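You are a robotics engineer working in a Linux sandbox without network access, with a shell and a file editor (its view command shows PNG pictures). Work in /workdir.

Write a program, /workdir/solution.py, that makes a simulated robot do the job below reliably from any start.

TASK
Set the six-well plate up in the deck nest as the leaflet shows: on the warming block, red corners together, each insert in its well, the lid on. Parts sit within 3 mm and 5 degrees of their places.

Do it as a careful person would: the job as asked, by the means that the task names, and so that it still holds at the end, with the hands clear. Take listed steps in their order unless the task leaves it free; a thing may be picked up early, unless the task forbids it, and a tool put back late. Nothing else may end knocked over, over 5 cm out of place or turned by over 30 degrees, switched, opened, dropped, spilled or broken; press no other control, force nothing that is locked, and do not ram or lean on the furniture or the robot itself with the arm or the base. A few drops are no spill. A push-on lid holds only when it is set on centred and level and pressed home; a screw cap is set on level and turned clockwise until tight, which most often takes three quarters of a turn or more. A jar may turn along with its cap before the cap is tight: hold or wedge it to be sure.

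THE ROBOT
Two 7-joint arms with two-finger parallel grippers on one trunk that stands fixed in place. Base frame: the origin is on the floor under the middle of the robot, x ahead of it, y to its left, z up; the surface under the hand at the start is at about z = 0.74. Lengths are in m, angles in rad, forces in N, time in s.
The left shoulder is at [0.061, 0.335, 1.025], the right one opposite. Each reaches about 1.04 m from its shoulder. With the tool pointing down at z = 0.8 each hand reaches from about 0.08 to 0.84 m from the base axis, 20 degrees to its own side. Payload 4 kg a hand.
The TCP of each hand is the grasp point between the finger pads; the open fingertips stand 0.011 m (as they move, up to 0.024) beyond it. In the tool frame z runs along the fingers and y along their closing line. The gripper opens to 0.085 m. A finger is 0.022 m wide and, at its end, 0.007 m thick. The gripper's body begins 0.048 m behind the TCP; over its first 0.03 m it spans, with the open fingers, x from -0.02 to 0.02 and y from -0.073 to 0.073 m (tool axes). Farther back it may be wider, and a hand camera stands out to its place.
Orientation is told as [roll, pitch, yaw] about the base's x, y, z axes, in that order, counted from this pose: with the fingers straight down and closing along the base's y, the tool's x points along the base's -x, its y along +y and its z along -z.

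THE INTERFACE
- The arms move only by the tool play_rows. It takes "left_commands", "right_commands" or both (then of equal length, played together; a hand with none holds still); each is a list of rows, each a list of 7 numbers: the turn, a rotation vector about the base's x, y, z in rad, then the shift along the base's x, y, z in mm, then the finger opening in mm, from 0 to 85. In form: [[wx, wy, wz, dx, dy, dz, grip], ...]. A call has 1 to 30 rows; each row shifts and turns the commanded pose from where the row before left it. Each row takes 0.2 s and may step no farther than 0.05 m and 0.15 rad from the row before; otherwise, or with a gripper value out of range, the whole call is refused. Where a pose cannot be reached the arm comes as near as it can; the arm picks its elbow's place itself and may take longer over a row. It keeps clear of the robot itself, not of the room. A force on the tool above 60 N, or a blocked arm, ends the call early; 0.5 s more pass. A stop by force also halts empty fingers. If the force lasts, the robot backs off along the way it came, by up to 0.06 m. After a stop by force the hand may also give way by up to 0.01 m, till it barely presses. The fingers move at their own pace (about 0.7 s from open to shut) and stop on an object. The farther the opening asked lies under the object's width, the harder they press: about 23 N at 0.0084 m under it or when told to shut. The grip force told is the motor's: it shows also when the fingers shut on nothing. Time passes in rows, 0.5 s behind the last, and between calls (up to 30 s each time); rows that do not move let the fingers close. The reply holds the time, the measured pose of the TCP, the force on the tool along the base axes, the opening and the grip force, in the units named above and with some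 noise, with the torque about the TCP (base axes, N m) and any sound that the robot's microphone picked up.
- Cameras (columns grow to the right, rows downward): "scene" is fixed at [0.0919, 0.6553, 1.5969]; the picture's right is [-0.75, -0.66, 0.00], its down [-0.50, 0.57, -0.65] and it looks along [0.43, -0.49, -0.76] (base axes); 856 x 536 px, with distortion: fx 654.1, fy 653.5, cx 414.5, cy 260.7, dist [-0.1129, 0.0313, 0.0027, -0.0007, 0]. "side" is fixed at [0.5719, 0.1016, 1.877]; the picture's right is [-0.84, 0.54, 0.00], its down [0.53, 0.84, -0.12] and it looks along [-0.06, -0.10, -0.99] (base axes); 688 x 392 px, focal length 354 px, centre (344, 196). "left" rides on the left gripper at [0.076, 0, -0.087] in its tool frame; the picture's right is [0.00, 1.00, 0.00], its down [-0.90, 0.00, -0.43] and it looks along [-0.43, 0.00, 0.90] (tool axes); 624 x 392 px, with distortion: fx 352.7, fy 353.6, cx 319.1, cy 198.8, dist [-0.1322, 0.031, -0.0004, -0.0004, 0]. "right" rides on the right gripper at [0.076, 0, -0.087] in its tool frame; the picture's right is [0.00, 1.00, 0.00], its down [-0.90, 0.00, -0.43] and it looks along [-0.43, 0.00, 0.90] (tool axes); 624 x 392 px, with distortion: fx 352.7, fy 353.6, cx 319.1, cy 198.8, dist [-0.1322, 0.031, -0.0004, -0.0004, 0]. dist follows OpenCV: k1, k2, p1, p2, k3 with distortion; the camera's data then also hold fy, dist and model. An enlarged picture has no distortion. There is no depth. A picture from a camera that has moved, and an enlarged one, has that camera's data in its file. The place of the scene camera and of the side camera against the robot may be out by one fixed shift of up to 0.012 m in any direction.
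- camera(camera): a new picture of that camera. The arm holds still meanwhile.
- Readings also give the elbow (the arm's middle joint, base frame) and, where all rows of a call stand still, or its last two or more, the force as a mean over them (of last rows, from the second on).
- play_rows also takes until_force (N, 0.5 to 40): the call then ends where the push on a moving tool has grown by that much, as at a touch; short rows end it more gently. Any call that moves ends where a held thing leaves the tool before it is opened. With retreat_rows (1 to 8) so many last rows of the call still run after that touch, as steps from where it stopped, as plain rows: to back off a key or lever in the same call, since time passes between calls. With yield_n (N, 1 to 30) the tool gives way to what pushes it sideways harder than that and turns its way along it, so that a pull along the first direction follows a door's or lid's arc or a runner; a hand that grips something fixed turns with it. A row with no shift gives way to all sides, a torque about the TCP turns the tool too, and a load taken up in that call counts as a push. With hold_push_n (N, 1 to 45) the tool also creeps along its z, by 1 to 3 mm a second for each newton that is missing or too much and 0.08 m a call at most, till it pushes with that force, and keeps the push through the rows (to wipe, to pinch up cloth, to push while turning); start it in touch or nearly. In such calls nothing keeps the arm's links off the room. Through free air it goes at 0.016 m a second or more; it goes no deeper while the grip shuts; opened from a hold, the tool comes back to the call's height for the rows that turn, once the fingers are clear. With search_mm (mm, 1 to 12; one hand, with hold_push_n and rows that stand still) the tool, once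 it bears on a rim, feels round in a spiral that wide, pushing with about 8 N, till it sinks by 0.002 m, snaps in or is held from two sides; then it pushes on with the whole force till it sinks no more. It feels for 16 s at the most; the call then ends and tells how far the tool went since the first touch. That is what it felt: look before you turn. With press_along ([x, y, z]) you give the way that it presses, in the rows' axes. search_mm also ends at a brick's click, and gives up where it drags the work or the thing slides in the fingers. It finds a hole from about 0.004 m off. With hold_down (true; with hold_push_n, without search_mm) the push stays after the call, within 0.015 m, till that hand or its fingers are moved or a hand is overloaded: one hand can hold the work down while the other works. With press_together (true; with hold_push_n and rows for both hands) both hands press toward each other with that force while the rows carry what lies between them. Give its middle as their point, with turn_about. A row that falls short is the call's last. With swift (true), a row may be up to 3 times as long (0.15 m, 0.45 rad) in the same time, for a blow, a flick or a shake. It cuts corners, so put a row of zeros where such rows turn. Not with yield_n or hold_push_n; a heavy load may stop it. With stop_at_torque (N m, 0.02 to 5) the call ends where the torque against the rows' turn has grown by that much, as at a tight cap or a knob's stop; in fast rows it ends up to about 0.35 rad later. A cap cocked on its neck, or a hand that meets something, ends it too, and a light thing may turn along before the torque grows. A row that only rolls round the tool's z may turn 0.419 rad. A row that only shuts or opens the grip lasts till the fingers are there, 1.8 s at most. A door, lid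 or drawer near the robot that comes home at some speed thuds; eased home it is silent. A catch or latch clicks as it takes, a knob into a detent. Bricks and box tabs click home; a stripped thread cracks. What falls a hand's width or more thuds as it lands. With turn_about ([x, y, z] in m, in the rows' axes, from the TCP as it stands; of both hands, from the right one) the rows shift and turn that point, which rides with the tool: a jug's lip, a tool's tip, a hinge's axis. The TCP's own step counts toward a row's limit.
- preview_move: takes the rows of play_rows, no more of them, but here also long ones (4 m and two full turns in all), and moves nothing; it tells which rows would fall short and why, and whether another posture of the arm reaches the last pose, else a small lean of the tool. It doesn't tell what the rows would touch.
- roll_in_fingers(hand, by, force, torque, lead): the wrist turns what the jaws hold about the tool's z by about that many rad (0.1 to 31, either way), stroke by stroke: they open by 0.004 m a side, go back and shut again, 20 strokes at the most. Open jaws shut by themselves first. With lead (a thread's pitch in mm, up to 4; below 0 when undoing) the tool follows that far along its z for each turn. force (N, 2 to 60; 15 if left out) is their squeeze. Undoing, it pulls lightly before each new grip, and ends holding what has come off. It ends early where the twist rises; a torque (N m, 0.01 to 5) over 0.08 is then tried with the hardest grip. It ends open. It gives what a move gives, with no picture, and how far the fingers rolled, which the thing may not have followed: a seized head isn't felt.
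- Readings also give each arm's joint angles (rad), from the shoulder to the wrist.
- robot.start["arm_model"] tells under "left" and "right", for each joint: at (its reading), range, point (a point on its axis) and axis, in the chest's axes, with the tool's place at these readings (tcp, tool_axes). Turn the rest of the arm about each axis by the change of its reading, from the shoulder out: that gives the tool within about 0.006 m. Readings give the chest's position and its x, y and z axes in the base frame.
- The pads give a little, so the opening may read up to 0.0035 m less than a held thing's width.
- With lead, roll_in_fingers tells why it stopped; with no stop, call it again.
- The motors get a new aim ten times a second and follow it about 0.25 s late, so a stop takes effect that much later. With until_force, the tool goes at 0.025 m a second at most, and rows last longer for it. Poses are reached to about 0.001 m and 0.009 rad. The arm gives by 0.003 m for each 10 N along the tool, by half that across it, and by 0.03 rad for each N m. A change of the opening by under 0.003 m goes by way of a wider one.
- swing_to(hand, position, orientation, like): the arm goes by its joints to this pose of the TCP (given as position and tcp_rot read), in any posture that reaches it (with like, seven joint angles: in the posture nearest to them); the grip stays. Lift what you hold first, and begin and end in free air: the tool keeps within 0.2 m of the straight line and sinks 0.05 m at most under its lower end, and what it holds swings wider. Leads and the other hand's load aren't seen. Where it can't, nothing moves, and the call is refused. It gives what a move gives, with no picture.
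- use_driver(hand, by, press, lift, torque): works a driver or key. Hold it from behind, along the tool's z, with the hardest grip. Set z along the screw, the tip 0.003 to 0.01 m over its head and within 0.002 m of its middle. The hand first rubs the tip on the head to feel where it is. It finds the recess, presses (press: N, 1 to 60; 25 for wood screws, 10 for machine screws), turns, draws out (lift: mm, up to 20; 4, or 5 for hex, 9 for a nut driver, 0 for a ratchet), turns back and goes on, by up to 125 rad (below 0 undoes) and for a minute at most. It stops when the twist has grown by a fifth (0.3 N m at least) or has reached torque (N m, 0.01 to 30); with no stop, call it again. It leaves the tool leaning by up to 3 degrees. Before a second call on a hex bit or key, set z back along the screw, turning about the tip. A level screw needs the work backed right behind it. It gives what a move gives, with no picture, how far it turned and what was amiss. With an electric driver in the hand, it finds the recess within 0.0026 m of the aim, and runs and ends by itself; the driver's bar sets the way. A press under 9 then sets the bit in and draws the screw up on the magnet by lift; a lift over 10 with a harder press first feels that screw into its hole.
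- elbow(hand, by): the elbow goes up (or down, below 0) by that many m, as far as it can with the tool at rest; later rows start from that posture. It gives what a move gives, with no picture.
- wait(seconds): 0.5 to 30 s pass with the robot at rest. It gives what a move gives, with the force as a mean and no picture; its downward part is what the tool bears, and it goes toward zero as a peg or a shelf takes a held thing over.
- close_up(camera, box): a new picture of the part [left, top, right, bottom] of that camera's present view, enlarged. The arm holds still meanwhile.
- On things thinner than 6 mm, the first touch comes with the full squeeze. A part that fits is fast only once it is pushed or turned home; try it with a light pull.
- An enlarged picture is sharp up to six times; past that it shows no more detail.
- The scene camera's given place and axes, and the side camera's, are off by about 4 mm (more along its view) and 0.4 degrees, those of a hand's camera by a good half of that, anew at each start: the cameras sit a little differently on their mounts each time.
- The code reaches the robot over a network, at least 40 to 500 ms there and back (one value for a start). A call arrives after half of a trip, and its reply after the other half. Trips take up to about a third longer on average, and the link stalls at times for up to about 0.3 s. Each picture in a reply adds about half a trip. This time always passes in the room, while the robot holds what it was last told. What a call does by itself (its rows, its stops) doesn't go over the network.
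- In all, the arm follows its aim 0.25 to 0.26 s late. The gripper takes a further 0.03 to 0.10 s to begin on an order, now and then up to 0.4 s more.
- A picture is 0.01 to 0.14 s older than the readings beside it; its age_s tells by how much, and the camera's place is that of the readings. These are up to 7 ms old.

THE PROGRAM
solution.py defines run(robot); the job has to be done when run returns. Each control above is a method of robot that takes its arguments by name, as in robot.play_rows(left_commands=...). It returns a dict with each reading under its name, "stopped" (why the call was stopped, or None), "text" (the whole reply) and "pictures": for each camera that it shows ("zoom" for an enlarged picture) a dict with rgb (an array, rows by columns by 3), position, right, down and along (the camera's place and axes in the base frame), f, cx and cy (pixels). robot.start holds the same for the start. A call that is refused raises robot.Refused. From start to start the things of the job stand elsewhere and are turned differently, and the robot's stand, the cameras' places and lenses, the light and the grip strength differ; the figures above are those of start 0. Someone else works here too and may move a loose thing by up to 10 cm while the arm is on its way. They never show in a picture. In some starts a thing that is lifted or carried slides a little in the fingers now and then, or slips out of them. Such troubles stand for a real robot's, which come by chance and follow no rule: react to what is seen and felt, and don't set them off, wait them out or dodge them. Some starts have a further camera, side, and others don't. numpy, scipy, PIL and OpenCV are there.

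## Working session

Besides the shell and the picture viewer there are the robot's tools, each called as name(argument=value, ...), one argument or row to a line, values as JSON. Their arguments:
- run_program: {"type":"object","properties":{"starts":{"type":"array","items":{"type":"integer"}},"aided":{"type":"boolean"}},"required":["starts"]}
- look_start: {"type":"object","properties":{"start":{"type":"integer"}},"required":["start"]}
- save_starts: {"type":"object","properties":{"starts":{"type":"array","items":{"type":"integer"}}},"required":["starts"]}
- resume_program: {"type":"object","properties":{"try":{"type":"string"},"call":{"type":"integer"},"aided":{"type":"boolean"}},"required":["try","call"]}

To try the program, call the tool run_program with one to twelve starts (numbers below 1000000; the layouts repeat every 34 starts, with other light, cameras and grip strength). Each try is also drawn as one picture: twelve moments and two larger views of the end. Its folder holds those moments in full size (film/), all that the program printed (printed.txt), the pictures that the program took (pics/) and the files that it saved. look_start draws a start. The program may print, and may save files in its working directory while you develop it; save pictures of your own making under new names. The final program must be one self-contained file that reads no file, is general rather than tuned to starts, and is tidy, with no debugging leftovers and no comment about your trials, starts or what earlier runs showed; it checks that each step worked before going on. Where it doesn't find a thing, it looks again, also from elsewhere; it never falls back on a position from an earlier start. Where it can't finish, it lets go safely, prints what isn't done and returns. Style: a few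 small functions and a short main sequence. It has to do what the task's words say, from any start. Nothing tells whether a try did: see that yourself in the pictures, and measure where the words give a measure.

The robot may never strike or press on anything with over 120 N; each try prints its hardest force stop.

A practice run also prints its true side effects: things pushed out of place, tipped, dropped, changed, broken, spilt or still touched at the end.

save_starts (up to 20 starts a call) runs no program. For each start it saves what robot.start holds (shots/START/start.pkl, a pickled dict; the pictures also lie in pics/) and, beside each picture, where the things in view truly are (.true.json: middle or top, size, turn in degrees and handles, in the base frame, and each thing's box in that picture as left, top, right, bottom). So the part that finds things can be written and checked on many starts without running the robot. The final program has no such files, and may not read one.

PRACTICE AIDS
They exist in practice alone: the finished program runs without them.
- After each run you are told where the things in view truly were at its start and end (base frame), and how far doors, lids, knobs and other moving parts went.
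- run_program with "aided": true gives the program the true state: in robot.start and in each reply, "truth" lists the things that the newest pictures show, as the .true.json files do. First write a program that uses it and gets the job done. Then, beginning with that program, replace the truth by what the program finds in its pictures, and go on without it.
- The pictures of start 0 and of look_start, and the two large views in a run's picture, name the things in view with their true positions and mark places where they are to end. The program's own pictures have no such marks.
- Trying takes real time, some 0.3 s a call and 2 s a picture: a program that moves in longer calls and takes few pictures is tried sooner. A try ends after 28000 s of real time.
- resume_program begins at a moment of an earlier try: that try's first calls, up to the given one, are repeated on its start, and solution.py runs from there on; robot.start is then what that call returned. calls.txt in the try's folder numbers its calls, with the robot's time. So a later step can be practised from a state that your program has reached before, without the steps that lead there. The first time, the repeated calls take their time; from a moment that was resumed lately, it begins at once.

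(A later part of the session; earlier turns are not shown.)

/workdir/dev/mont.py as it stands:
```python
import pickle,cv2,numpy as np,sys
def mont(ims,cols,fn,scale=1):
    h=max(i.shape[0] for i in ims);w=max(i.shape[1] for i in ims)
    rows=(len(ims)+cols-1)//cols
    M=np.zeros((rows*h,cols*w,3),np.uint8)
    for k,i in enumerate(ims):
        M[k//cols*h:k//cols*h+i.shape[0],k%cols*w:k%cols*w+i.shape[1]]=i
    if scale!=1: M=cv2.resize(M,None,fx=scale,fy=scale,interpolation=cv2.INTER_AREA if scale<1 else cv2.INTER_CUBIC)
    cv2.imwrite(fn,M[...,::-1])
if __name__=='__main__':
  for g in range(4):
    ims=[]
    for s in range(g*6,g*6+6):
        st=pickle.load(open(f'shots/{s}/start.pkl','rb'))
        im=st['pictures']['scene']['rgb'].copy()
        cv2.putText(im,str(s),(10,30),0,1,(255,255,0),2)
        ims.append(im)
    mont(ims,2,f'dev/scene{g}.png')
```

run_program(
  starts=[0,1,2,3,5,17,19,21],
  aided=true,
)

```text
start 0: the program ran to its end; ended at 55 s after 40 calls; force stops 0; side effects: none; picture: runs/007_start0/film.png
truly, at the start (base frame, m): warming block middle [0.42, 0.334, 0.745], turned -82.0 degrees; six-well plate middle [0.604, 0.407, 0.75], turned -43.0 degrees; blue well insert middle [0.513, -0.095, 0.753], turned 131.0 degrees; yellow well insert middle [0.452, 0.092, 0.753], turned -159.0 degrees; green well insert middle [0.439, -0.26, 0.753], turned -6.0 degrees; green well insert middle [0.664, 0.03, 0.753], turned -92.0 degrees; blue well insert middle [0.439, 0.019, 0.753], turned -2.0 degrees; yellow well insert middle [0.571, -0.003, 0.753], turned 128.0 degrees; deep lid middle [0.668, -0.249, 0.764], turned 59.0 degrees; cracked shelf middle [0.574, -0.417, 0.757], turned -178.0 degrees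; shelf middle [0.525, -0.621, 0.882], turned -90.0 degrees; new shelf middle [0.525, -0.621, 0.847], turned -90.0 degrees
truly, at the end (base frame, m): warming block middle [0.42, 0.334, 0.745], turned -82.0 degrees; six-well plate middle [0.604, 0.407, 0.75], turned -43.0 degrees; blue well insert middle [0.513, -0.095, 0.753], turned 131.0 degrees; yellow well insert middle [0.452, 0.092, 0.753], turned -159.0 degrees; green well insert middle [0.439, -0.26, 0.753], turned -6.0 degrees; green well insert middle [0.664, 0.03, 0.753], turned -92.0 degrees; blue well insert middle [0.439, 0.019, 0.753], turned -2.0 degrees; yellow well insert middle [0.571, -0.003, 0.753], turned 128.0 degrees; deep lid middle [0.668, -0.249, 0.764], turned 59.0 degrees; leaflet middle [0.818, 0.201, 0.873], turned -89.0 degrees
ne
left [0.5  0.05 1.06 0.   0.1  0.  ] [-0.001 -0.001 -0.001 -0.002 -0.002  0.   ] [0.389, 0.607, -0.309, 1.005, 0.112, 1.628, 2.491] None
[0.554 0.12  0.785] 0.89308643
left [ 0.719  0.143  0.993 -0.229 -0.331  0.338] [ 0.     0.001 -0.    -0.003  0.005  0.004] [0.175, 0.679, -0.187, 1.145, 0.148, 0.93, 2.475] None
left [0.5  0.12 1.02 0.   0.   0.2 ] [ 0.002  0.001  0.001  0.     0.    -0.003] [0.291, 0.468, -0.239, 1.347, 0.11, 1.34, 2.412] None
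left [ 0.5    0.144  0.98  -0.15  -0.261  0.12 ] [ 0.001 -0.    -0.001  0.    -0.004 -0.001] [0.183, 0.288, -0.271, 1.813, 0.124, 0.75, 2.532] None
left [0.565 0.121 0.95  0.    0.    0.1  ] [-0.001 -0.001 -0.001  0.002  0.005  0.001] [0.258, 0.656, -0.244, 1.262, 0.155, 1.246, 2.536] None
left [0.554 0.131 0.95  0.    0.    1.57 ] [ 0.002  0.001  0.001 -0.004 -0.004  0.003] [0.445, 0.604, 0.112, 1.332, -0.063, 1.208, 1.239] None
left [ 0.465  0.155  0.986 -0.417  0.174  1.533] [-0.002 -0.001  0.001  0.002 -0.001 -0.001] [0.482, 0.108, 0.08, 2.059, -0.023, 0.527, 1.189] None
left [0.546 0.12  0.959 0.    0.    3.14 ] [ 0.001  0.001 -0.001 -0.004  0.004 -0.007] [0.649, 0.606, 0.426, 1.34, -0.246, 1.246, -0.204] None
left [ 0.535  0.119  0.959  0.1   -0.01   4.4  ] [ 0.001  0.001  0.001  0.003 -0.002  0.01 ] [0.873, 0.569, 0.75, 1.51, -0.443, 1.124, -1.314] None
left [0.35 0.45 1.05 0.   0.   3.5 ] [ 0.001 -0.002 -0.001  0.002 -0.002 -0.008] [0.4, 0.012, 0.812, 1.841, -0.01, 1.293, 0.065] None
right [ 0.5  -0.12  1.02  0.    0.   -0.2 ] [ 0.001 -0.     0.    -0.007  0.002 -0.002] [-0.086, 0.634, -0.977, 1.328, 0.518, 1.449, 2.079] None
right [ 0.511  0.079  0.98   0.227 -0.197 -0.123] [-0.001  0.003 -0.001 -0.     0.     0.006] [0.26, 0.733, -0.92, 1.337, 0.716, 1.077, 1.82] None
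right [ 0.559  0.113  0.95   0.037 -0.033 -0.101] [-0.001 -0.001 -0.     0.003  0.002  0.001] [0.503, 1.033, -0.833, 0.681, 0.698, 1.553, 2.056] None
right [ 0.554  0.109  0.95   0.     0.    -1.57 ] [ 0.    -0.     0.     0.005 -0.001 -0.004] [0.572, 1.025, -0.618, 0.606, 0.524, 1.6, 0.658] None
right [ 0.483  0.058  0.987  0.341  0.299 -1.518] [ 0.001 -0.001 -0.001 -0.002 -0.002 -0.004] [0.272, 0.494, -0.696, 1.642, 0.546, 0.716, 0.387] None
right [ 0.546  0.12   0.959  0.     0.    -3.14 ] [-0.001  0.     0.001 -0.005 -0.002  0.005] [0.672, 0.984, -0.284, 0.576, 0.23, 1.595, -0.819] None
right [ 0.539  0.116  0.959 -0.091 -0.042 -4.398] [-0.001 -0.     0.     0.004 -0.    -0.   ] [0.714, 0.84, -0.093, 0.86, 0.072, 1.349, -2.044] None

start 1: the program ran to its end; ended at 53 s after 40 calls; force stops 0; side effects: none; picture: runs/007_start1/film.png
truly, at the start (base frame, m): warming block middle [0.422, 0.089, 0.745], turned -73.0 degrees; six-well plate middle [0.587, 0.204, 0.75], turned 56.0 degrees; blue well insert middle [0.669, -0.004, 0.753], turned 17.0 degrees; yellow well insert middle [0.378, -0.249, 0.753], turned 53.0 degrees; green well insert middle [0.421, -0.047, 0.753], turned 169.0 degrees; green well insert middle [0.441, -0.112, 0.753], turned -123.0 degrees; blue well insert middle [0.553, -0.187, 0.753], turned 42.0 degrees; yellow well insert middle [0.338, -0.341, 0.753], turned -63.0 degrees; deep lid middle [0.772, -0.299, 0.764], turned -162.0 degrees; leaflet middle [0.846, 0.01, 0.873], turned -82.0 degrees; cracked shelf middle [0.574, -0.567, 0.757], turned -178.0 degrees
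truly, at the end (base frame, m): warming block middle [0.422, 0.089, 0.745], turned -73.0 degrees; six-well plate middle [0.587, 0.204, 0.75], turned 56.0 degrees; blue well insert middle [0.669, -0.004, 0.753], turned 17.0 degrees; yellow well insert middle [0.378, -0.249, 0.753], turned 53.0 degrees; green well insert middle [0.421, -0.047, 0.753], turned 169.0 degrees; green well insert middle [0.441, -0.112, 0.753], turned -123.0 degrees; blue well insert middle [0.553, -0.187, 0.753], turned 42.0 degrees; yellow well insert middle [0.338, -0.341, 0.753], turned -63.0 degrees; deep lid middle [0.772, -0.299, 0.764], turned -162.0 degrees; leaflet middle [0.846, 0.01, 0.873], turned -82.0 degrees
0.   0.1  0.  ] [-0.003  0.001  0.001  0.005 -0.007  0.   ] [0.284, 0.635, -0.55, 1.004, 0.257, 1.649, 2.396] None
[ 0.558 -0.03   0.785] 0.98814815
left [ 0.728  0.005  0.993 -0.283 -0.286  0.341] [ 0.004 -0.     0.    -0.001  0.     0.001] [0.297, 0.873, -0.422, 0.817, 0.38, 1.105, 2.224] None
left [0.5  0.12 1.02 0.   0.   0.2 ] [-0.005 -0.003  0.001 -0.003 -0.003  0.002] [0.143, 0.487, -0.504, 1.367, 0.234, 1.344, 2.29] None
left [ 0.511  0.006  0.98  -0.204 -0.221  0.123] [ 0.004  0.     0.001  0.007  0.003 -0.001] [0.281, 0.503, -0.52, 1.529, 0.344, 0.895, 2.154] None
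left [ 0.569 -0.029  0.95   0.     0.     0.1  ] [-0.001  0.    -0.001 -0.007  0.    -0.004] [0.433, 0.874, -0.469, 0.892, 0.353, 1.435, 2.251] None
left [ 0.558 -0.019  0.95   0.     0.     1.57 ] [0.    0.001 0.001 0.    0.    0.008] [0.538, 0.801, -0.164, 0.967, 0.12, 1.381, 0.888] None
left [ 0.48   0.023  0.987 -0.371  0.26   1.521] [-0.001  0.001 -0.    -0.004  0.002 -0.003] [0.487, 0.286, -0.176, 1.84, 0.101, 0.567, 0.855] None
left [ 0.55  -0.03   0.959  0.     0.     3.14 ] [ 0.001  0.    -0.002  0.005 -0.007  0.001] [0.707, 0.792, 0.19, 0.955, -0.145, 1.41, -0.548] None
left [ 0.541 -0.028  0.959  0.095 -0.032  4.399] [ 0.    -0.     0.001 -0.005  0.004 -0.   ] [0.885, 0.714, 0.497, 1.162, -0.346, 1.248, -1.672] None
left [0.35 0.45 1.05 0.   0.   3.5 ] [-0.003 -0.001 -0.001  0.007  0.002 -0.001] [0.229, 0.003, 0.642, 1.847, -0.009, 1.292, 0.058] None
right [ 0.5  -0.12  1.02  0.    0.   -0.2 ] [ 0.001  0.001  0.002  0.     0.    -0.003] [-0.084, 0.628, -0.972, 1.328, 0.513, 1.443, 2.08] None
right [ 0.508 -0.062  0.98   0.185 -0.237 -0.122] [-0.001  0.001 -0.002 -0.005  0.     0.   ] [-0.093, 0.557, -0.981, 1.651, 0.653, 0.941, 1.96] None
right [ 0.569 -0.031  0.95   0.     0.    -0.1  ] [ 0.002 -0.001  0.001  0.002  0.002  0.   ] [0.175, 0.892, -0.867, 1.042, 0.639, 1.452, 2.143] None
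right [ 0.558 -0.041  0.95   0.     0.    -1.57 ] [-0.001 -0.    -0.    -0.002  0.    -0.003] [0.26, 0.775, -0.564, 1.126, 0.393, 1.342, 0.791] None
right [ 0.475 -0.077  0.986  0.391  0.229 -1.524] [-0.001 -0.001  0.001  0.005 -0.004  0.004] [0.016, 0.271, -0.654, 1.923, 0.365, 0.574, 0.696] None
right [ 0.55  -0.03   0.959  0.     0.    -3.14 ] [ 0.     0.001 -0.002  0.002 -0.002 -0.005] [0.433, 0.716, -0.241, 1.119, 0.164, 1.326, -0.658] None
right [ 0.541 -0.031  0.959 -0.097 -0.024 -4.399] [-0.001  0.     0.001 -0.002  0.006  0.005] [0.595, 0.599, 0.065, 1.312, -0.035, 1.129, -1.784] None

start 2: the program ran to its end; ended at 59 s after 40 calls; force stops 0; side effects: none; picture: runs/007_start2/film.png
truly, at the start (base frame, m): warming block middle [0.538, 0.185, 0.745], turned 110.0 degrees; six-well plate middle [0.692, 0.15, 0.75], turned -97.0 degrees; blue well insert middle [0.451, -0.086, 0.753], turned 138.0 degrees; yellow well insert middle [0.768, -0.009, 0.753], turned -102.0 degrees; green well insert middle [0.563, -0.134, 0.753], turned 94.0 degrees; green well insert middle [0.543, -0.001, 0.753], turned 25.0 degrees; blue well insert middle [0.716, -0.414, 0.753], turned -77.0 degrees; yellow well insert middle [0.48, -0.003, 0.753], turned 95.0 degrees; deep lid middle [0.725, -0.271, 0.764], turned -138.0 degrees
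truly, at the end (base frame, m): warming block middle [0.538, 0.185, 0.745], turned 110.0 degrees; six-well plate middle [0.692, 0.15, 0.75], turned -97.0 degrees; blue well insert middle [0.451, -0.086, 0.753], turned 138.0 degrees; yellow well insert middle [0.768, -0.009, 0.753], turned -102.0 degrees; green well insert middle [0.563, -0.134, 0.753], turned 94.0 degrees; green well insert middle [0.543, -0.001, 0.753], turned 25.0 degrees; blue well insert middle [0.716, -0.414, 0.753], turned -77.0 degrees; yellow well insert middle [0.48, -0.003, 0.753], turned 95.0 degrees; deep lid middle [0.725, -0.271, 0.764], turned -138.0 degrees; leaflet middle [0.975, -0.005, 0.873], turned -90.0 degrees
   0.1  0.  ] [-0.002  0.001 -0.001  0.003 -0.005  0.002] [0.257, 0.651, -0.62, 1.005, 0.295, 1.649, 2.368] None
[ 0.656 -0.03   0.785] 0.9911111
left [ 0.808  0.009  0.984 -0.343 -0.371  0.365] [ 0.002 -0.001  0.001 -0.003 -0.002 -0.007] [0.286, 1.026, -0.466, 0.567, 0.454, 1.098, 2.306] None
left [0.5  0.12 1.02 0.   0.   0.2 ] [-0.    -0.     0.001 -0.002  0.002  0.004] [0.091, 0.515, -0.588, 1.344, 0.281, 1.365, 2.26] None
left [ 0.606  0.002  0.98  -0.185 -0.237  0.122] [-0.001  0.002 -0.002  0.    -0.004 -0.002] [0.244, 0.684, -0.562, 1.244, 0.443, 1.018, 2.213] None
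left [ 0.653 -0.02   0.95  -0.061 -0.08   0.102] [0.001 0.    0.001 0.005 0.005 0.001] [0.4, 1.011, -0.513, 0.607, 0.443, 1.494, 2.356] None
left [ 0.649 -0.015  0.949 -0.043  0.026  1.569] [ 0.    -0.001  0.001 -0.001 -0.004  0.002] [0.463, 1.019, -0.291, 0.538, 0.255, 1.557, 0.96] None
left [ 0.573  0.017  0.986 -0.391  0.229  1.524] [-0.001 -0.    -0.001 -0.005  0.003 -0.004] [0.321, 0.476, -0.337, 1.574, 0.271, 0.67, 0.812] None
left [ 0.64  -0.025  0.959  0.026  0.043  3.141] [ 0.     0.001  0.     0.002 -0.005  0.003] [0.552, 0.984, 0.028, 0.553, -0.026, 1.557, -0.539] None
left [ 0.639 -0.029  0.959  0.097 -0.024  4.399] [-0.    -0.001 -0.002 -0.001 -0.     0.001] [0.625, 0.925, 0.227, 0.695, -0.188, 1.436, -1.738] None
left [0.35 0.45 1.05 0.   0.   3.5 ] [ 0.001  0.     0.     0.003  0.    -0.002] [-0.087, 0.021, 0.323, 1.827, -0.01, 1.295, 0.058] None
right [ 0.5  -0.12  1.02  0.    0.   -0.2 ] [-0.001 -0.002 -0.    -0.002 -0.005 -0.001] [-0.155, 0.695, -1.152, 1.347, 0.632, 1.489, 1.988] None
right [ 0.603 -0.058  0.98   0.166 -0.251 -0.121] [ 0.    -0.001  0.002 -0.004  0.007  0.004] [-0.08, 0.808, -1.108, 1.328, 0.866, 1.171, 2.012] None
right [ 0.66  -0.035  0.95   0.027 -0.042 -0.101] [ 0.001  0.001 -0.     0.006 -0.007 -0.002] [0.211, 1.073, -0.993, 0.67, 0.846, 1.59, 2.281] None
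right [ 0.656 -0.041  0.95   0.     0.    -1.57 ] [ 0.     0.001 -0.001  0.    -0.002  0.001] [0.271, 1.066, -0.794, 0.579, 0.675, 1.642, 0.901] None
right [ 0.57  -0.07   0.986  0.406  0.199 -1.529] [ 0.     0.001 -0.    -0.003  0.009  0.002] [-0.133, 0.565, -0.932, 1.649, 0.744, 0.778, 0.508] None
right [ 0.648 -0.03   0.959  0.     0.    -3.14 ] [ 0.    -0.001 -0.     0.004 -0.007 -0.001] [0.347, 1.014, -0.504, 0.564, 0.422, 1.628, -0.609] None
right [ 0.638 -0.03   0.959 -0.099 -0.016 -4.399] [ 0.    -0.001 -0.    -0.001  0.001 -0.005] [0.356, 0.846, -0.312, 0.881, 0.248, 1.342, -1.862] None

start 3: the program ran to its end; ended at 55 s after 40 calls; force stops 0; side effects: none; picture: runs/007_start3/film.png
truly, at the start (base frame, m): warming block middle [0.493, 0.253, 0.745], turned -156.0 degrees; six-well plate middle [0.687, 0.096, 0.75], turned 90.0 degrees; blue well insert middle [0.771, -0.266, 0.753], turned -73.0 degrees; yellow well insert middle [0.502, -0.355, 0.753], turned -134.0 degrees; green well insert middle [0.491, -0.238, 0.753], turned 61.0 degrees; green well insert middle [0.421, 0.013, 0.753], turned -165.0 degrees; blue well insert middle [0.58, -0.151, 0.753], turned -167.0 degrees; yellow well insert middle [0.341, -0.067, 0.753], turned -147.0 degrees; deep lid middle [0.676, -0.115, 0.764], turned -81.0 degrees; leaflet middle [0.859, 0.052, 0.873], turned -91.0 degrees
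truly, at the end (base frame, m): warming block middle [0.493, 0.253, 0.745], turned -156.0 degrees; six-well plate middle [0.687, 0.096, 0.75], turned 90.0 degrees; blue well insert middle [0.771, -0.266, 0.753], turned -73.0 degrees; yellow well insert middle [0.502, -0.355, 0.753], turned -134.0 degrees; green well insert middle [0.491, -0.238, 0.753], turned 61.0 degrees; green well insert middle [0.421, 0.013, 0.753], turned -165.0 degrees; blue well insert middle [0.58, -0.151, 0.753], turned -167.0 degrees; yellow well insert middle [0.341, -0.067, 0.753], turned -147.0 degrees; deep lid middle [0.676, -0.115, 0.764], turned -81.0 degrees; leaflet middle [0.859, 0.052, 0.873], turned -91.0 degrees
None
left [0.5  0.05 1.06 0.   0.1  0.  ] [ 0.     0.001 -0.002  0.007 -0.008  0.002] [0.251, 0.658, -0.632, 1.0, 0.309, 1.655, 2.363] None
[0.558 0.07  0.785] 0.9340741
left [ 0.724  0.097  0.993 -0.249 -0.316  0.34 ] [-0.     0.     0.001 -0.004 -0.005 -0.003] [0.103, 0.766, -0.51, 1.058, 0.443, 1.0, 2.262] None
left [0.5  0.12 1.02 0.   0.   0.2 ] [-0.001 -0.001 -0.001  0.003  0.     0.002] [0.082, 0.52, -0.611, 1.349, 0.297, 1.365, 2.248] None
left [ 0.506  0.098  0.98  -0.17  -0.248  0.121] [ 0.    -0.     0.001  0.003  0.004 -0.003] [0.009, 0.401, -0.646, 1.716, 0.361, 0.827, 2.255] None
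left [0.569 0.071 0.95  0.    0.    0.1  ] [ 0.002  0.001  0.    -0.005 -0.002  0.003] [0.192, 0.766, -0.572, 1.147, 0.394, 1.328, 2.314] None
left [0.558 0.081 0.95  0.    0.    1.57 ] [-0.002 -0.002  0.    -0.002 -0.004  0.003] [0.358, 0.672, -0.209, 1.225, 0.14, 1.258, 1.004] None
left [ 0.472  0.112  0.986 -0.403  0.206  1.528] [-0.     0.001 -0.     0.001  0.001 -0.003] [0.244, 0.182, -0.271, 1.984, 0.096, 0.534, 1.004] None
left [0.55  0.07  0.959 0.    0.    3.14 ] [-0.001  0.     0.001  0.     0.    -0.006] [0.552, 0.642, 0.12, 1.229, -0.075, 1.274, -0.426] None
left [ 0.54   0.07   0.959  0.098 -0.018  4.399] [-0.001 -0.    -0.001  0.001  0.004  0.009] [0.749, 0.574, 0.421, 1.403, -0.255, 1.115, -1.566] None
left [0.35 0.45 1.05 0.   0.   3.5 ] [ 0.003 -0.001 -0.002  0.004 -0.003 -0.008] [0.115, 0.028, 0.529, 1.831, -0.019, 1.292, 0.068] None
right [ 0.5  -0.12  1.02  0.    0.   -0.2 ] [ 0.    -0.003  0.002  0.002 -0.003 -0.003] [-0.115, 0.634, -1.014, 1.344, 0.532, 1.442, 2.068] None
right [ 0.512  0.032  0.98   0.215 -0.211 -0.123] [ 0.001  0.001 -0.    -0.004  0.003 -0.001] [0.134, 0.689, -0.97, 1.442, 0.723, 1.049, 1.84] None
right [ 0.569  0.069  0.95   0.     0.    -0.1  ] [-0.001  0.003  0.     0.002  0.002  0.001] [0.433, 1.03, -0.859, 0.702, 0.705, 1.6, 2.1] None
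right [ 0.558  0.059  0.95   0.     0.    -1.57 ] [ 0.    -0.001 -0.001  0.002 -0.004  0.001] [0.45, 0.937, -0.63, 0.813, 0.499, 1.504, 0.679] None
right [ 0.483  0.013  0.987  0.359  0.278 -1.519] [-0.001 -0.001 -0.001  0.002 -0.     0.003] [0.171, 0.422, -0.709, 1.752, 0.52, 0.658, 0.452] None
right [ 0.55   0.07   0.959  0.     0.    -3.14 ] [ 0.002 -0.001  0.002 -0.003 -0.005 -0.003] [0.581, 0.881, -0.276, 0.789, 0.206, 1.492, -0.777] None
right [ 0.542  0.067  0.959 -0.093 -0.036 -4.398] [-0.     0.    -0.001  0.003  0.006  0.003] [0.675, 0.752, -0.031, 1.03, 0.028, 1.264, -1.96] None

start 5: the program ran to its end; ended at 55 s after 40 calls; force stops 0; side effects: none; picture: runs/007_start5/film.png
truly, at the start (base frame, m): warming block middle [0.616, 0.214, 0.745], turned 110.0 degrees; six-well plate middle [0.758, 0.221, 0.75], turned -69.0 degrees; blue well insert middle [0.414, -0.113, 0.753], turned -23.0 degrees; yellow well insert middle [0.488, 0.103, 0.753], turned -150.0 degrees; green well insert middle [0.587, -0.396, 0.753], turned -119.0 degrees; green well insert middle [0.782, -0.155, 0.753], turned 57.0 degrees; blue well insert middle [0.681, -0.169, 0.753], turned 52.0 degrees; yellow well insert middle [0.528, -0.073, 0.753], turned -4.0 degrees; deep lid middle [0.8, -0.033, 0.764], turned -86.0 degrees; cracked shelf middle [0.674, -0.517, 0.757], turned -178.0 degrees
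truly, at the end (base frame, m): warming block middle [0.616, 0.214, 0.745], turned 110.0 degrees; six-well plate middle [0.758, 0.221, 0.75], turned -69.0 degrees; blue well insert middle [0.414, -0.113, 0.753], turned -23.0 degrees; yellow well insert middle [0.488, 0.103, 0.753], turned -150.0 degrees; green well insert middle [0.587, -0.396, 0.753], turned -119.0 degrees; green well insert middle [0.782, -0.155, 0.753], turned 57.0 degrees; blue well insert middle [0.681, -0.169, 0.753], turned 52.0 degrees; yellow well insert middle [0.528, -0.073, 0.753], turned -4.0 degrees; deep lid middle [0.8, -0.033, 0.764], turned -86.0 degrees; leaflet middle [0.97, 0.034, 0.873], turned -90.0 degrees
1.06 0.   0.1  0.  ] [-0.001 -0.    -0.001  0.004 -0.004  0.002] [0.274, 0.649, -0.579, 0.997, 0.274, 1.651, 2.386] None
[0.654 0.018 0.785] 0.9846914
left [ 0.812  0.05   0.988 -0.289 -0.35   0.351] [ 0.     0.001  0.001  0.003  0.003 -0.   ] [0.26, 1.035, -0.435, 0.497, 0.417, 1.203, 2.372] None
left [0.5  0.12 1.02 0.   0.   0.2 ] [ 0.    -0.001 -0.    -0.007 -0.003 -0.001] [0.105, 0.506, -0.559, 1.354, 0.264, 1.349, 2.279] None
left [ 0.602  0.046  0.98  -0.171 -0.248  0.121] [-0.     0.    -0.     0.009  0.005  0.001] [0.194, 0.623, -0.511, 1.33, 0.386, 0.983, 2.29] None
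left [ 0.658  0.023  0.95  -0.028 -0.042  0.101] [-0.     0.002  0.001 -0.01  -0.006 -0.005] [0.333, 0.974, -0.469, 0.672, 0.386, 1.491, 2.428] None
left [0.654 0.029 0.95  0.    0.    1.57 ] [ 0.001 -0.002 -0.001  0.005  0.     0.004] [0.414, 1.014, -0.229, 0.541, 0.19, 1.604, 1.037] None
left [ 0.568  0.06   0.986 -0.403  0.206  1.528] [-0.001 -0.    -0.    -0.007 -0.    -0.006] [0.293, 0.414, -0.276, 1.662, 0.209, 0.632, 0.915] None
left [0.646 0.018 0.959 0.    0.    3.14 ] [ 0.002  0.001  0.001  0.    -0.002  0.005] [0.508, 0.984, 0.091, 0.545, -0.077, 1.614, -0.464] None
left [ 0.636  0.018  0.959  0.098 -0.018  4.399] [-0.    -0.001 -0.001  0.005  0.002 -0.003] [0.618, 0.836, 0.309, 0.883, -0.239, 1.346, -1.632] None
left [0.35 0.45 1.05 0.   0.   3.5 ] [-0.001 -0.001  0.    -0.004  0.002  0.006] [-0.016, 0.014, 0.384, 1.834, -0.003, 1.292, 0.035] None
right [ 0.5  -0.12  1.02  0.    0.   -0.2 ] [-0.001  0.    -0.    -0.002  0.    -0.006] [-0.119, 0.656, -1.056, 1.34, 0.565, 1.459, 2.033] None
right [ 0.603 -0.013  0.98   0.182 -0.24  -0.122] [ 0.001  0.001  0.002  0.005 -0.004  0.005] [0.054, 0.794, -0.979, 1.257, 0.782, 1.133, 2.026] None
right [ 0.658  0.013  0.95   0.03  -0.04  -0.101] [-0.001 -0.001  0.     0.     0.002  0.001] [0.358, 1.11, -0.873, 0.487, 0.773, 1.646, 2.318] None
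right [ 0.647  0.003  0.949  0.043  0.026 -1.569] [ 0.001 -0.001 -0.001 -0.001 -0.003 -0.007] [0.339, 1.042, -0.716, 0.606, 0.614, 1.567, 0.843] None
right [ 0.571 -0.028  0.986  0.394  0.224 -1.525] [-0.    -0.001 -0.001  0.004  0.001  0.006] [0.009, 0.569, -0.822, 1.588, 0.681, 0.768, 0.515] None
right [ 0.638  0.014  0.959 -0.026  0.043 -3.141] [-0.001  0.001  0.    -0.002 -0.001  0.003] [0.428, 0.981, -0.407, 0.613, 0.339, 1.538, -0.654] None
right [ 0.636  0.017  0.959 -0.098 -0.022 -4.399] [ 0.    -0.    -0.     0.002  0.001 -0.003] [0.471, 0.911, -0.216, 0.733, 0.178, 1.414, -1.876] None

start 17: the program ran to its end; ended at 59 s after 40 calls; force stops 0; side effects: none; picture: runs/007_start17/film.png
truly, at the start (base frame, m): warming block middle [0.532, 0.297, 0.745], turned -170.0 degrees; six-well plate middle [0.701, 0.303, 0.75], turned -106.0 degrees; blue well insert middle [0.565, -0.019, 0.753], turned -112.0 degrees; yellow well insert middle [0.792, -0.038, 0.753], turned 76.0 degrees; green well insert middle [0.645, -0.074, 0.753], turned 155.0 degrees; green well insert middle [0.483, 0.035, 0.753], turned -58.0 degrees; blue well insert middle [0.806, -0.146, 0.753], turned 104.0 degrees; yellow well insert middle [0.512, -0.102, 0.753], turned 23.0 degrees; deep lid middle [0.703, -0.271, 0.764], turned -172.0 degrees; cracked shelf middle [0.674, -0.417, 0.757], turned -178.0 degrees
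truly, at the end (base frame, m): warming block middle [0.532, 0.297, 0.745], turned -170.0 degrees; six-well plate middle [0.701, 0.303, 0.75], turned -106.0 degrees; blue well insert middle [0.565, -0.019, 0.753], turned -112.0 degrees; yellow well insert middle [0.792, -0.038, 0.753], turned 76.0 degrees; green well insert middle [0.645, -0.074, 0.753], turned 155.0 degrees; green well insert middle [0.483, 0.035, 0.753], turned -58.0 degrees; blue well insert middle [0.806, -0.146, 0.753], turned 104.0 degrees; yellow well insert middle [0.512, -0.102, 0.753], turned 23.0 degrees; deep lid middle [0.703, -0.271, 0.764], turned -172.0 degrees; leaflet middle [0.945, 0.203, 0.873], turned -94.0 degrees
5 1.06 0.   0.1  0.  ] [ 0.    -0.    -0.     0.    -0.008  0.006] [0.216, 0.679, -0.726, 0.993, 0.363, 1.667, 2.325] None
[0.658 0.12  0.785] 0.99580246
left [ 0.822  0.14   0.993 -0.218 -0.338  0.337] [ 0.001  0.001  0.001 -0.     0.003 -0.005] [0.124, 1.042, -0.565, 0.476, 0.529, 1.29, 2.47] None
left [0.5  0.12 1.02 0.   0.   0.2 ] [-0.002 -0.001 -0.001  0.002 -0.005 -0.001] [0.028, 0.539, -0.714, 1.356, 0.354, 1.372, 2.203] None
left [ 0.602  0.14   0.98  -0.133 -0.27   0.118] [ 0.003  0.     0.    -0.001  0.007 -0.001] [-0.094, 0.588, -0.702, 1.461, 0.492, 0.955, 2.34] None
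left [0.669 0.121 0.95  0.    0.    0.1  ] [-0.001 -0.001  0.001  0.    -0.003  0.005] [0.141, 0.963, -0.62, 0.745, 0.499, 1.534, 2.491] None
left [0.658 0.131 0.95  0.    0.    1.57 ] [-0.     0.001 -0.001  0.    -0.004 -0.005] [0.194, 0.885, -0.346, 0.834, 0.271, 1.457, 1.126] None
left [ 0.567  0.149  0.986 -0.427  0.148  1.538] [ 0.    -0.001  0.    -0.001  0.002 -0.002] [0.037, 0.354, -0.403, 1.77, 0.269, 0.606, 1.0] None
left [0.65  0.12  0.959 0.    0.    3.14 ] [-0.    -0.    -0.001 -0.002 -0.005  0.007] [0.34, 0.846, 0.0, 0.838, 0.0, 1.463, -0.346] None
left [ 6.39e-01  1.18e-01  9.59e-01  1.00e-01 -3.00e-03  4.40e+00] [-0.    -0.     0.001  0.003  0.005 -0.003] [0.478, 0.728, 0.269, 1.087, -0.188, 1.244, -1.489] None
left [0.35 0.45 1.05 0.   0.   3.5 ] [0.    0.    0.001 0.002 0.    0.001] [-0.099, 0.019, 0.307, 1.827, -0.007, 1.297, 0.049] None
right [ 0.5  -0.12  1.02  0.    0.   -0.2 ] [-0.    -0.002 -0.    -0.003 -0.003 -0.004] [-0.033, 0.576, -0.834, 1.347, 0.428, 1.401, 2.149] None
right [ 0.611  0.083  0.98   0.208 -0.218 -0.123] [ 0.     0.001 -0.001 -0.007  0.007  0.01 ] [0.353, 0.869, -0.742, 0.956, 0.632, 1.204, 2.089] None
right [ 0.643  0.099  0.948  0.137 -0.146 -0.11 ] [ 0.    -0.001  0.002  0.006 -0.008 -0.002] [0.449, 1.037, -0.707, 0.637, 0.635, 1.386, 2.192] None
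right [ 0.638  0.094  0.947  0.12   0.091 -1.565] [-0.001  0.002 -0.001 -0.005  0.     0.003] [0.511, 1.063, -0.55, 0.518, 0.489, 1.478, 0.799] None
right [ 0.581  0.065  0.987  0.367  0.267 -1.52 ] [-0.001 -0.    -0.001  0.001 -0.002 -0.009] [0.325, 0.639, -0.576, 1.365, 0.52, 0.812, 0.548] None
right [ 0.629  0.104  0.956 -0.091  0.119 -3.145] [ 0.002 -0.001  0.001 -0.002  0.003  0.   ] [0.593, 1.016, -0.236, 0.524, 0.209, 1.461, -0.709] None
right [ 0.628  0.107  0.956 -0.189 -0.066 -4.394] [-0.001  0.    -0.     0.004  0.     0.001] [0.63, 0.949, -0.091, 0.658, 0.079, 1.339, -1.943] None

start 19: the program ran to its end; ended at 54 s after 40 calls; force stops 0; side effects: none; picture: runs/007_start19/film.png
truly, at the start (base frame, m): warming block middle [0.437, 0.192, 0.745], turned -158.0 degrees; six-well plate middle [0.706, 0.244, 0.75], turned -92.0 degrees; blue well insert middle [0.775, -0.267, 0.753], turned -43.0 degrees; yellow well insert middle [0.603, -0.111, 0.753], turned -54.0 degrees; green well insert middle [0.486, -0.191, 0.753], turned -165.0 degrees; green well insert middle [0.761, -0.154, 0.753], turned 82.0 degrees; blue well insert middle [0.531, -0.131, 0.753], turned -2.0 degrees; yellow well insert middle [0.509, 0.028, 0.753], turned -84.0 degrees; deep lid middle [0.893, -0.24, 0.764], turned 165.0 degrees
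truly, at the end (base frame, m): warming block middle [0.437, 0.192, 0.745], turned -158.0 degrees; six-well plate middle [0.706, 0.244, 0.75], turned -92.0 degrees; blue well insert middle [0.775, -0.267, 0.753], turned -43.0 degrees; yellow well insert middle [0.603, -0.111, 0.753], turned -54.0 degrees; green well insert middle [0.486, -0.191, 0.753], turned -165.0 degrees; green well insert middle [0.761, -0.154, 0.753], turned 82.0 degrees; blue well insert middle [0.531, -0.131, 0.753], turned -2.0 degrees; yellow well insert middle [0.509, 0.028, 0.753], turned -84.0 degrees; deep lid middle [0.893, -0.24, 0.764], turned 165.0 degrees; leaflet middle [0.935, 0.084, 0.873], turned -82.0 degrees
0.5  0.05 1.06 0.   0.1  0.  ] [-0.001 -0.002 -0.001  0.002 -0.004  0.   ] [0.386, 0.611, -0.325, 1.002, 0.126, 1.63, 2.482] None
[0.656 0.022 0.785] 0.9930864
left [ 0.814  0.053  0.988 -0.287 -0.351  0.351] [ 0.001  0.001  0.001 -0.005  0.     0.003] [0.293, 1.014, -0.227, 0.51, 0.209, 1.176, 2.433] None
left [0.5  0.12 1.02 0.   0.   0.2 ] [-0.001  0.002  0.     0.    -0.003  0.001] [0.26, 0.463, -0.291, 1.361, 0.134, 1.333, 2.386] None
left [ 0.604  0.05   0.98  -0.169 -0.249  0.121] [ 0.001 -0.    -0.001  0.008  0.003 -0.008] [0.314, 0.588, -0.276, 1.333, 0.204, 0.951, 2.429] None
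left [ 0.66   0.027  0.95  -0.028 -0.042  0.101] [-0.    -0.001 -0.    -0.007 -0.007  0.004] [0.393, 0.955, -0.248, 0.668, 0.204, 1.475, 2.492] None
left [0.656 0.033 0.95  0.    0.    1.57 ] [-0.001 -0.001  0.001  0.002  0.004 -0.001] [0.454, 0.99, -0.024, 0.569, 0.017, 1.583, 1.105] None
left [ 0.57   0.063  0.986 -0.404  0.204  1.528] [ 0.     0.001 -0.    -0.001 -0.002 -0.   ] [0.459, 0.4, -0.026, 1.662, 0.014, 0.63, 1.084] None
left [0.648 0.022 0.959 0.    0.    3.14 ] [ 0.001 -0.    -0.001 -0.002  0.     0.   ] [0.56, 0.983, 0.309, 0.567, -0.255, 1.613, -0.393] None
left [ 0.638  0.022  0.959  0.099 -0.017  4.399] [-0.    -0.     0.001  0.008  0.     0.006] [0.702, 0.857, 0.555, 0.894, -0.433, 1.375, -1.538] None
left [0.35 0.45 1.05 0.   0.   3.5 ] [-0.001  0.    -0.     0.002  0.    -0.001] [0.202, 0.01, 0.616, 1.84, -0.009, 1.293, 0.058] None
right [ 0.5  -0.12  1.02  0.    0.   -0.2 ] [-0.     0.001 -0.    -0.002 -0.004  0.001] [-0.136, 0.684, -1.117, 1.339, 0.611, 1.48, 2.004] None
right [ 0.605 -0.009  0.98   0.183 -0.239 -0.122] [ 0.001  0.     0.    -0.005  0.008  0.002] [0.051, 0.84, -1.051, 1.222, 0.848, 1.194, 1.993] None
right [ 0.653  0.012  0.95   0.06  -0.08  -0.102] [-0.    -0.001 -0.001  0.006 -0.002  0.002] [0.276, 1.07, -0.969, 0.675, 0.834, 1.534, 2.227] None
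right [ 0.649  0.007  0.949  0.043  0.026 -1.569] [-0.     0.    -0.     0.001 -0.005  0.003] [0.342, 1.063, -0.777, 0.578, 0.674, 1.592, 0.84] None
right [ 0.573 -0.024  0.986  0.393  0.225 -1.525] [-0.001  0.     0.    -0.004  0.005 -0.004] [-0.005, 0.6, -0.878, 1.566, 0.726, 0.805, 0.473] None
right [ 0.64   0.018  0.959 -0.026  0.043 -3.141] [ 0.001  0.     0.     0.003 -0.001 -0.003] [0.429, 1.012, -0.457, 0.557, 0.391, 1.573, -0.665] None
right [ 0.638  0.021  0.959 -0.097 -0.023 -4.399] [ 0.    -0.001 -0.    -0.004 -0.     0.001] [0.454, 0.923, -0.286, 0.716, 0.239, 1.421, -1.899] None

start 21: the program ran to its end; ended at 70 s after 40 calls; force stops 0; side effects: none; picture: runs/007_start21/film.png
truly, at the start (base frame, m): warming block middle [0.692, 0.36, 0.745], turned 113.0 degrees; six-well plate middle [0.738, 0.148, 0.75], turned -84.0 degrees; blue well insert middle [0.484, -0.119, 0.753], turned 47.0 degrees; yellow well insert middle [0.494, -0.338, 0.753], turned -91.0 degrees; green well insert middle [0.742, 0.019, 0.753], turned -121.0 degrees; green well insert middle [0.53, -0.264, 0.753], turned -106.0 degrees; blue well insert middle [0.523, -0.188, 0.753], turned 125.0 degrees; yellow well insert middle [0.494, 0.104, 0.753], turned -48.0 degrees; deep lid middle [0.694, -0.131, 0.764], turned 157.0 degrees
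truly, at the end (base frame, m): warming block middle [0.692, 0.36, 0.745], turned 113.0 degrees; six-well plate middle [0.738, 0.148, 0.75], turned -84.0 degrees; blue well insert middle [0.484, -0.119, 0.753], turned 47.0 degrees; yellow well insert middle [0.494, -0.338, 0.753], turned -91.0 degrees; green well insert middle [0.742, 0.019, 0.753], turned -121.0 degrees; green well insert middle [0.53, -0.264, 0.753], turned -106.0 degrees; blue well insert middle [0.523, -0.188, 0.753], turned 125.0 degrees; yellow well insert middle [0.494, 0.104, 0.753], turned -48.0 degrees; deep lid middle [0.694, -0.131, 0.764], turned 157.0 degrees; leaflet middle [0.905, 0.052, 0.873], turned -90.0 degrees
one
left [0.5  0.05 1.06 0.   0.1  0.  ] [-0.001  0.    -0.001  0.004 -0.006  0.   ] [0.25, 0.656, -0.637, 1.0, 0.307, 1.655, 2.365] None
[0.606 0.072 0.785] 0.9669136
left [ 0.772  0.097  0.993 -0.242 -0.322  0.339] [ 0.001 -0.001  0.001 -0.002  0.001 -0.001] [0.143, 0.895, -0.499, 0.791, 0.454, 1.127, 2.334] None
left [0.5  0.12 1.02 0.   0.   0.2 ] [ 0.001 -0.003 -0.     0.002 -0.002  0.001] [0.089, 0.525, -0.607, 1.337, 0.3, 1.37, 2.248] None
left [ 0.553  0.098  0.98  -0.16  -0.255  0.121] [-0.002  0.001 -0.002  0.003 -0.    -0.004] [0.024, 0.487, -0.618, 1.593, 0.401, 0.871, 2.281] None
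left [0.617 0.073 0.95  0.    0.    0.1  ] [-0.001  0.001 -0.    -0.001 -0.002  0.005] [0.213, 0.864, -0.55, 0.939, 0.414, 1.428, 2.382] None
left [0.606 0.083 0.95  0.    0.    1.57 ] [ 0.002  0.     0.    -0.002  0.002 -0.003] [0.314, 0.787, -0.244, 1.011, 0.175, 1.361, 1.049] None
left [ 0.519  0.11   0.986 -0.41   0.19   1.53 ] [ 0.001 -0.001 -0.002 -0.005 -0.002 -0.001] [0.218, 0.279, -0.288, 1.866, 0.176, 0.56, 0.967] None
left [0.598 0.072 0.959 0.    0.    3.14 ] [-0.001  0.001  0.002  0.005  0.001  0.002] [0.483, 0.745, 0.089, 1.028, -0.066, 1.368, -0.405] None
left [ 0.588  0.071  0.959  0.099 -0.014  4.399] [ 0.     0.001 -0.    -0.001 -0.002  0.001] [0.663, 0.67, 0.407, 1.223, -0.281, 1.199, -1.518] None
left [0.35 0.45 1.05 0.   0.   3.5 ] [ 0.001 -0.001 -0.     0.003  0.002 -0.002] [0.077, 0.017, 0.487, 1.834, -0.012, 1.29, 0.058] None
right [ 0.5  -0.12  1.02  0.    0.   -0.2 ] [ 0.001 -0.003 -0.002 -0.002 -0.002 -0.001] [-0.108, 0.639, -1.005, 1.344, 0.534, 1.442, 2.07] None
right [ 0.559  0.036  0.98   0.206 -0.22  -0.123] [-0.002 -0.     0.002 -0.004 -0.002  0.002] [0.157, 0.757, -0.949, 1.3, 0.75, 1.114, 1.915] None
right [ 0.61   0.066  0.95   0.034 -0.037 -0.101] [ 0.001 -0.001 -0.002  0.005 -0.    -0.003] [0.422, 1.073, -0.855, 0.59, 0.735, 1.593, 2.18] None
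right [ 0.606  0.061  0.95   0.     0.    -1.57 ] [-0.     0.001 -0.    -0.002 -0.004 -0.001] [0.497, 1.077, -0.627, 0.483, 0.548, 1.663, 0.796] None
right [ 0.528  0.018  0.987  0.369  0.263 -1.521] [-0.001 -0.002  0.     0.006  0.001  0.003] [0.141, 0.522, -0.754, 1.627, 0.614, 0.731, 0.443] None
right [ 0.591  0.067  0.959 -0.03   0.04  -3.141] [-0.     0.003 -0.002 -0.    -0.     0.003] [0.534, 0.946, -0.372, 0.686, 0.305, 1.494, -0.763] None
right [ 0.589  0.07   0.959 -0.095 -0.032 -4.398] [ 0.001 -0.     0.    -0.001  0.002  0.   ] [0.6, 0.871, -0.126, 0.801, 0.103, 1.375, -1.95] None
```

```bash
cd /workdir; python3 - <<'E'
import sys; sys.path.insert(0,'dev')
from mont import *; from geo import *
from scipy.spatial.transform import Rotation as Rot
ims=[]
R0=np.diag([-1.,1,-1])
np.set_printoptions(precision=4,suppress=True)
for s in [0,1,2,3,5,17,19,21]:
    N,log=pickle.load(open(f'runs/007_start{s}/log.pkl','rb'))
    ims+=[p['rgb'] for t,h,p,r in log if t=='leaf']
    for hh in ('left','right'):
        M=[]
        for t,h,p,r in log:
            if h!=hh: continue
            R=Rot.from_euler('xyz',r[h+'_tcp_rot']).as_matrix()@R0
            C=np.c_[p['right'],p['down'],p['along']]
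            M.append(np.r_[R.T@(p['position']-r[h+'_position']),(R.T@C)[:,2],(R.T@C)[0,0]])
        print(s,hh,np.mean(M,0),np.std(M,0).max().round(4))
N,log=pickle.load(open(f'runs/007_start5/log.pkl','rb'))
ims+=[p['rgb'] for t,h,p,r in log if t=='survey'][:5]+[p['rgb'] for t,h,p,r in log if t=='cal'][:3]
mont(ims,4,'dev/a.png',0.75)
E
```

```text
0 left [ 0.0761  0.0001 -0.0871 -0.4297 -0.0008  0.903  -0.0012] 0.0014
0 right [ 0.076   0.0002 -0.0869 -0.4304 -0.0007  0.9026 -0.0002] 0.0012
1 left [ 0.0753  0.0002 -0.0867 -0.4302 -0.0007  0.9027 -0.0012] 0.0013
1 right [ 0.0754 -0.     -0.0867 -0.4304 -0.0005  0.9027 -0.0006] 0.0011
2 left [ 0.0752  0.0004 -0.0868 -0.4295 -0.0005  0.9031 -0.0005] 0.0021
2 right [ 0.0754  0.0001 -0.0866 -0.4306 -0.0006  0.9025 -0.0001] 0.0014
3 left [ 0.075   0.0001 -0.0867 -0.4305 -0.001   0.9025 -0.0009] 0.0014
3 right [ 0.0753 -0.0002 -0.0868 -0.4305 -0.0007  0.9026 -0.0003] 0.001
5 left [ 0.0764  0.     -0.0867 -0.4309 -0.0016  0.9024 -0.0006] 0.0022
5 right [ 0.0761  0.0002 -0.0866 -0.4316 -0.0003  0.9021  0.0008] 0.0018
17 left [ 0.0753  0.0001 -0.0867 -0.431  -0.0005  0.9023 -0.    ] 0.002
17 right [ 0.0753 -0.0001 -0.0866 -0.4312 -0.      0.9023  0.0007] 0.0014
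19 left [ 0.0752  0.     -0.0866 -0.4303 -0.0005  0.9027  0.0005] 0.0019
19 right [ 0.0756 -0.0002 -0.0867 -0.4308  0.0002  0.9025  0.0009] 0.0014
21 left [ 0.075   0.0002 -0.0868 -0.4302 -0.0012  0.9027 -0.0018] 0.0018
21 right [ 0.0755 -0.0002 -0.0868 -0.4307 -0.0004  0.9025 -0.0013] 0.0015
```

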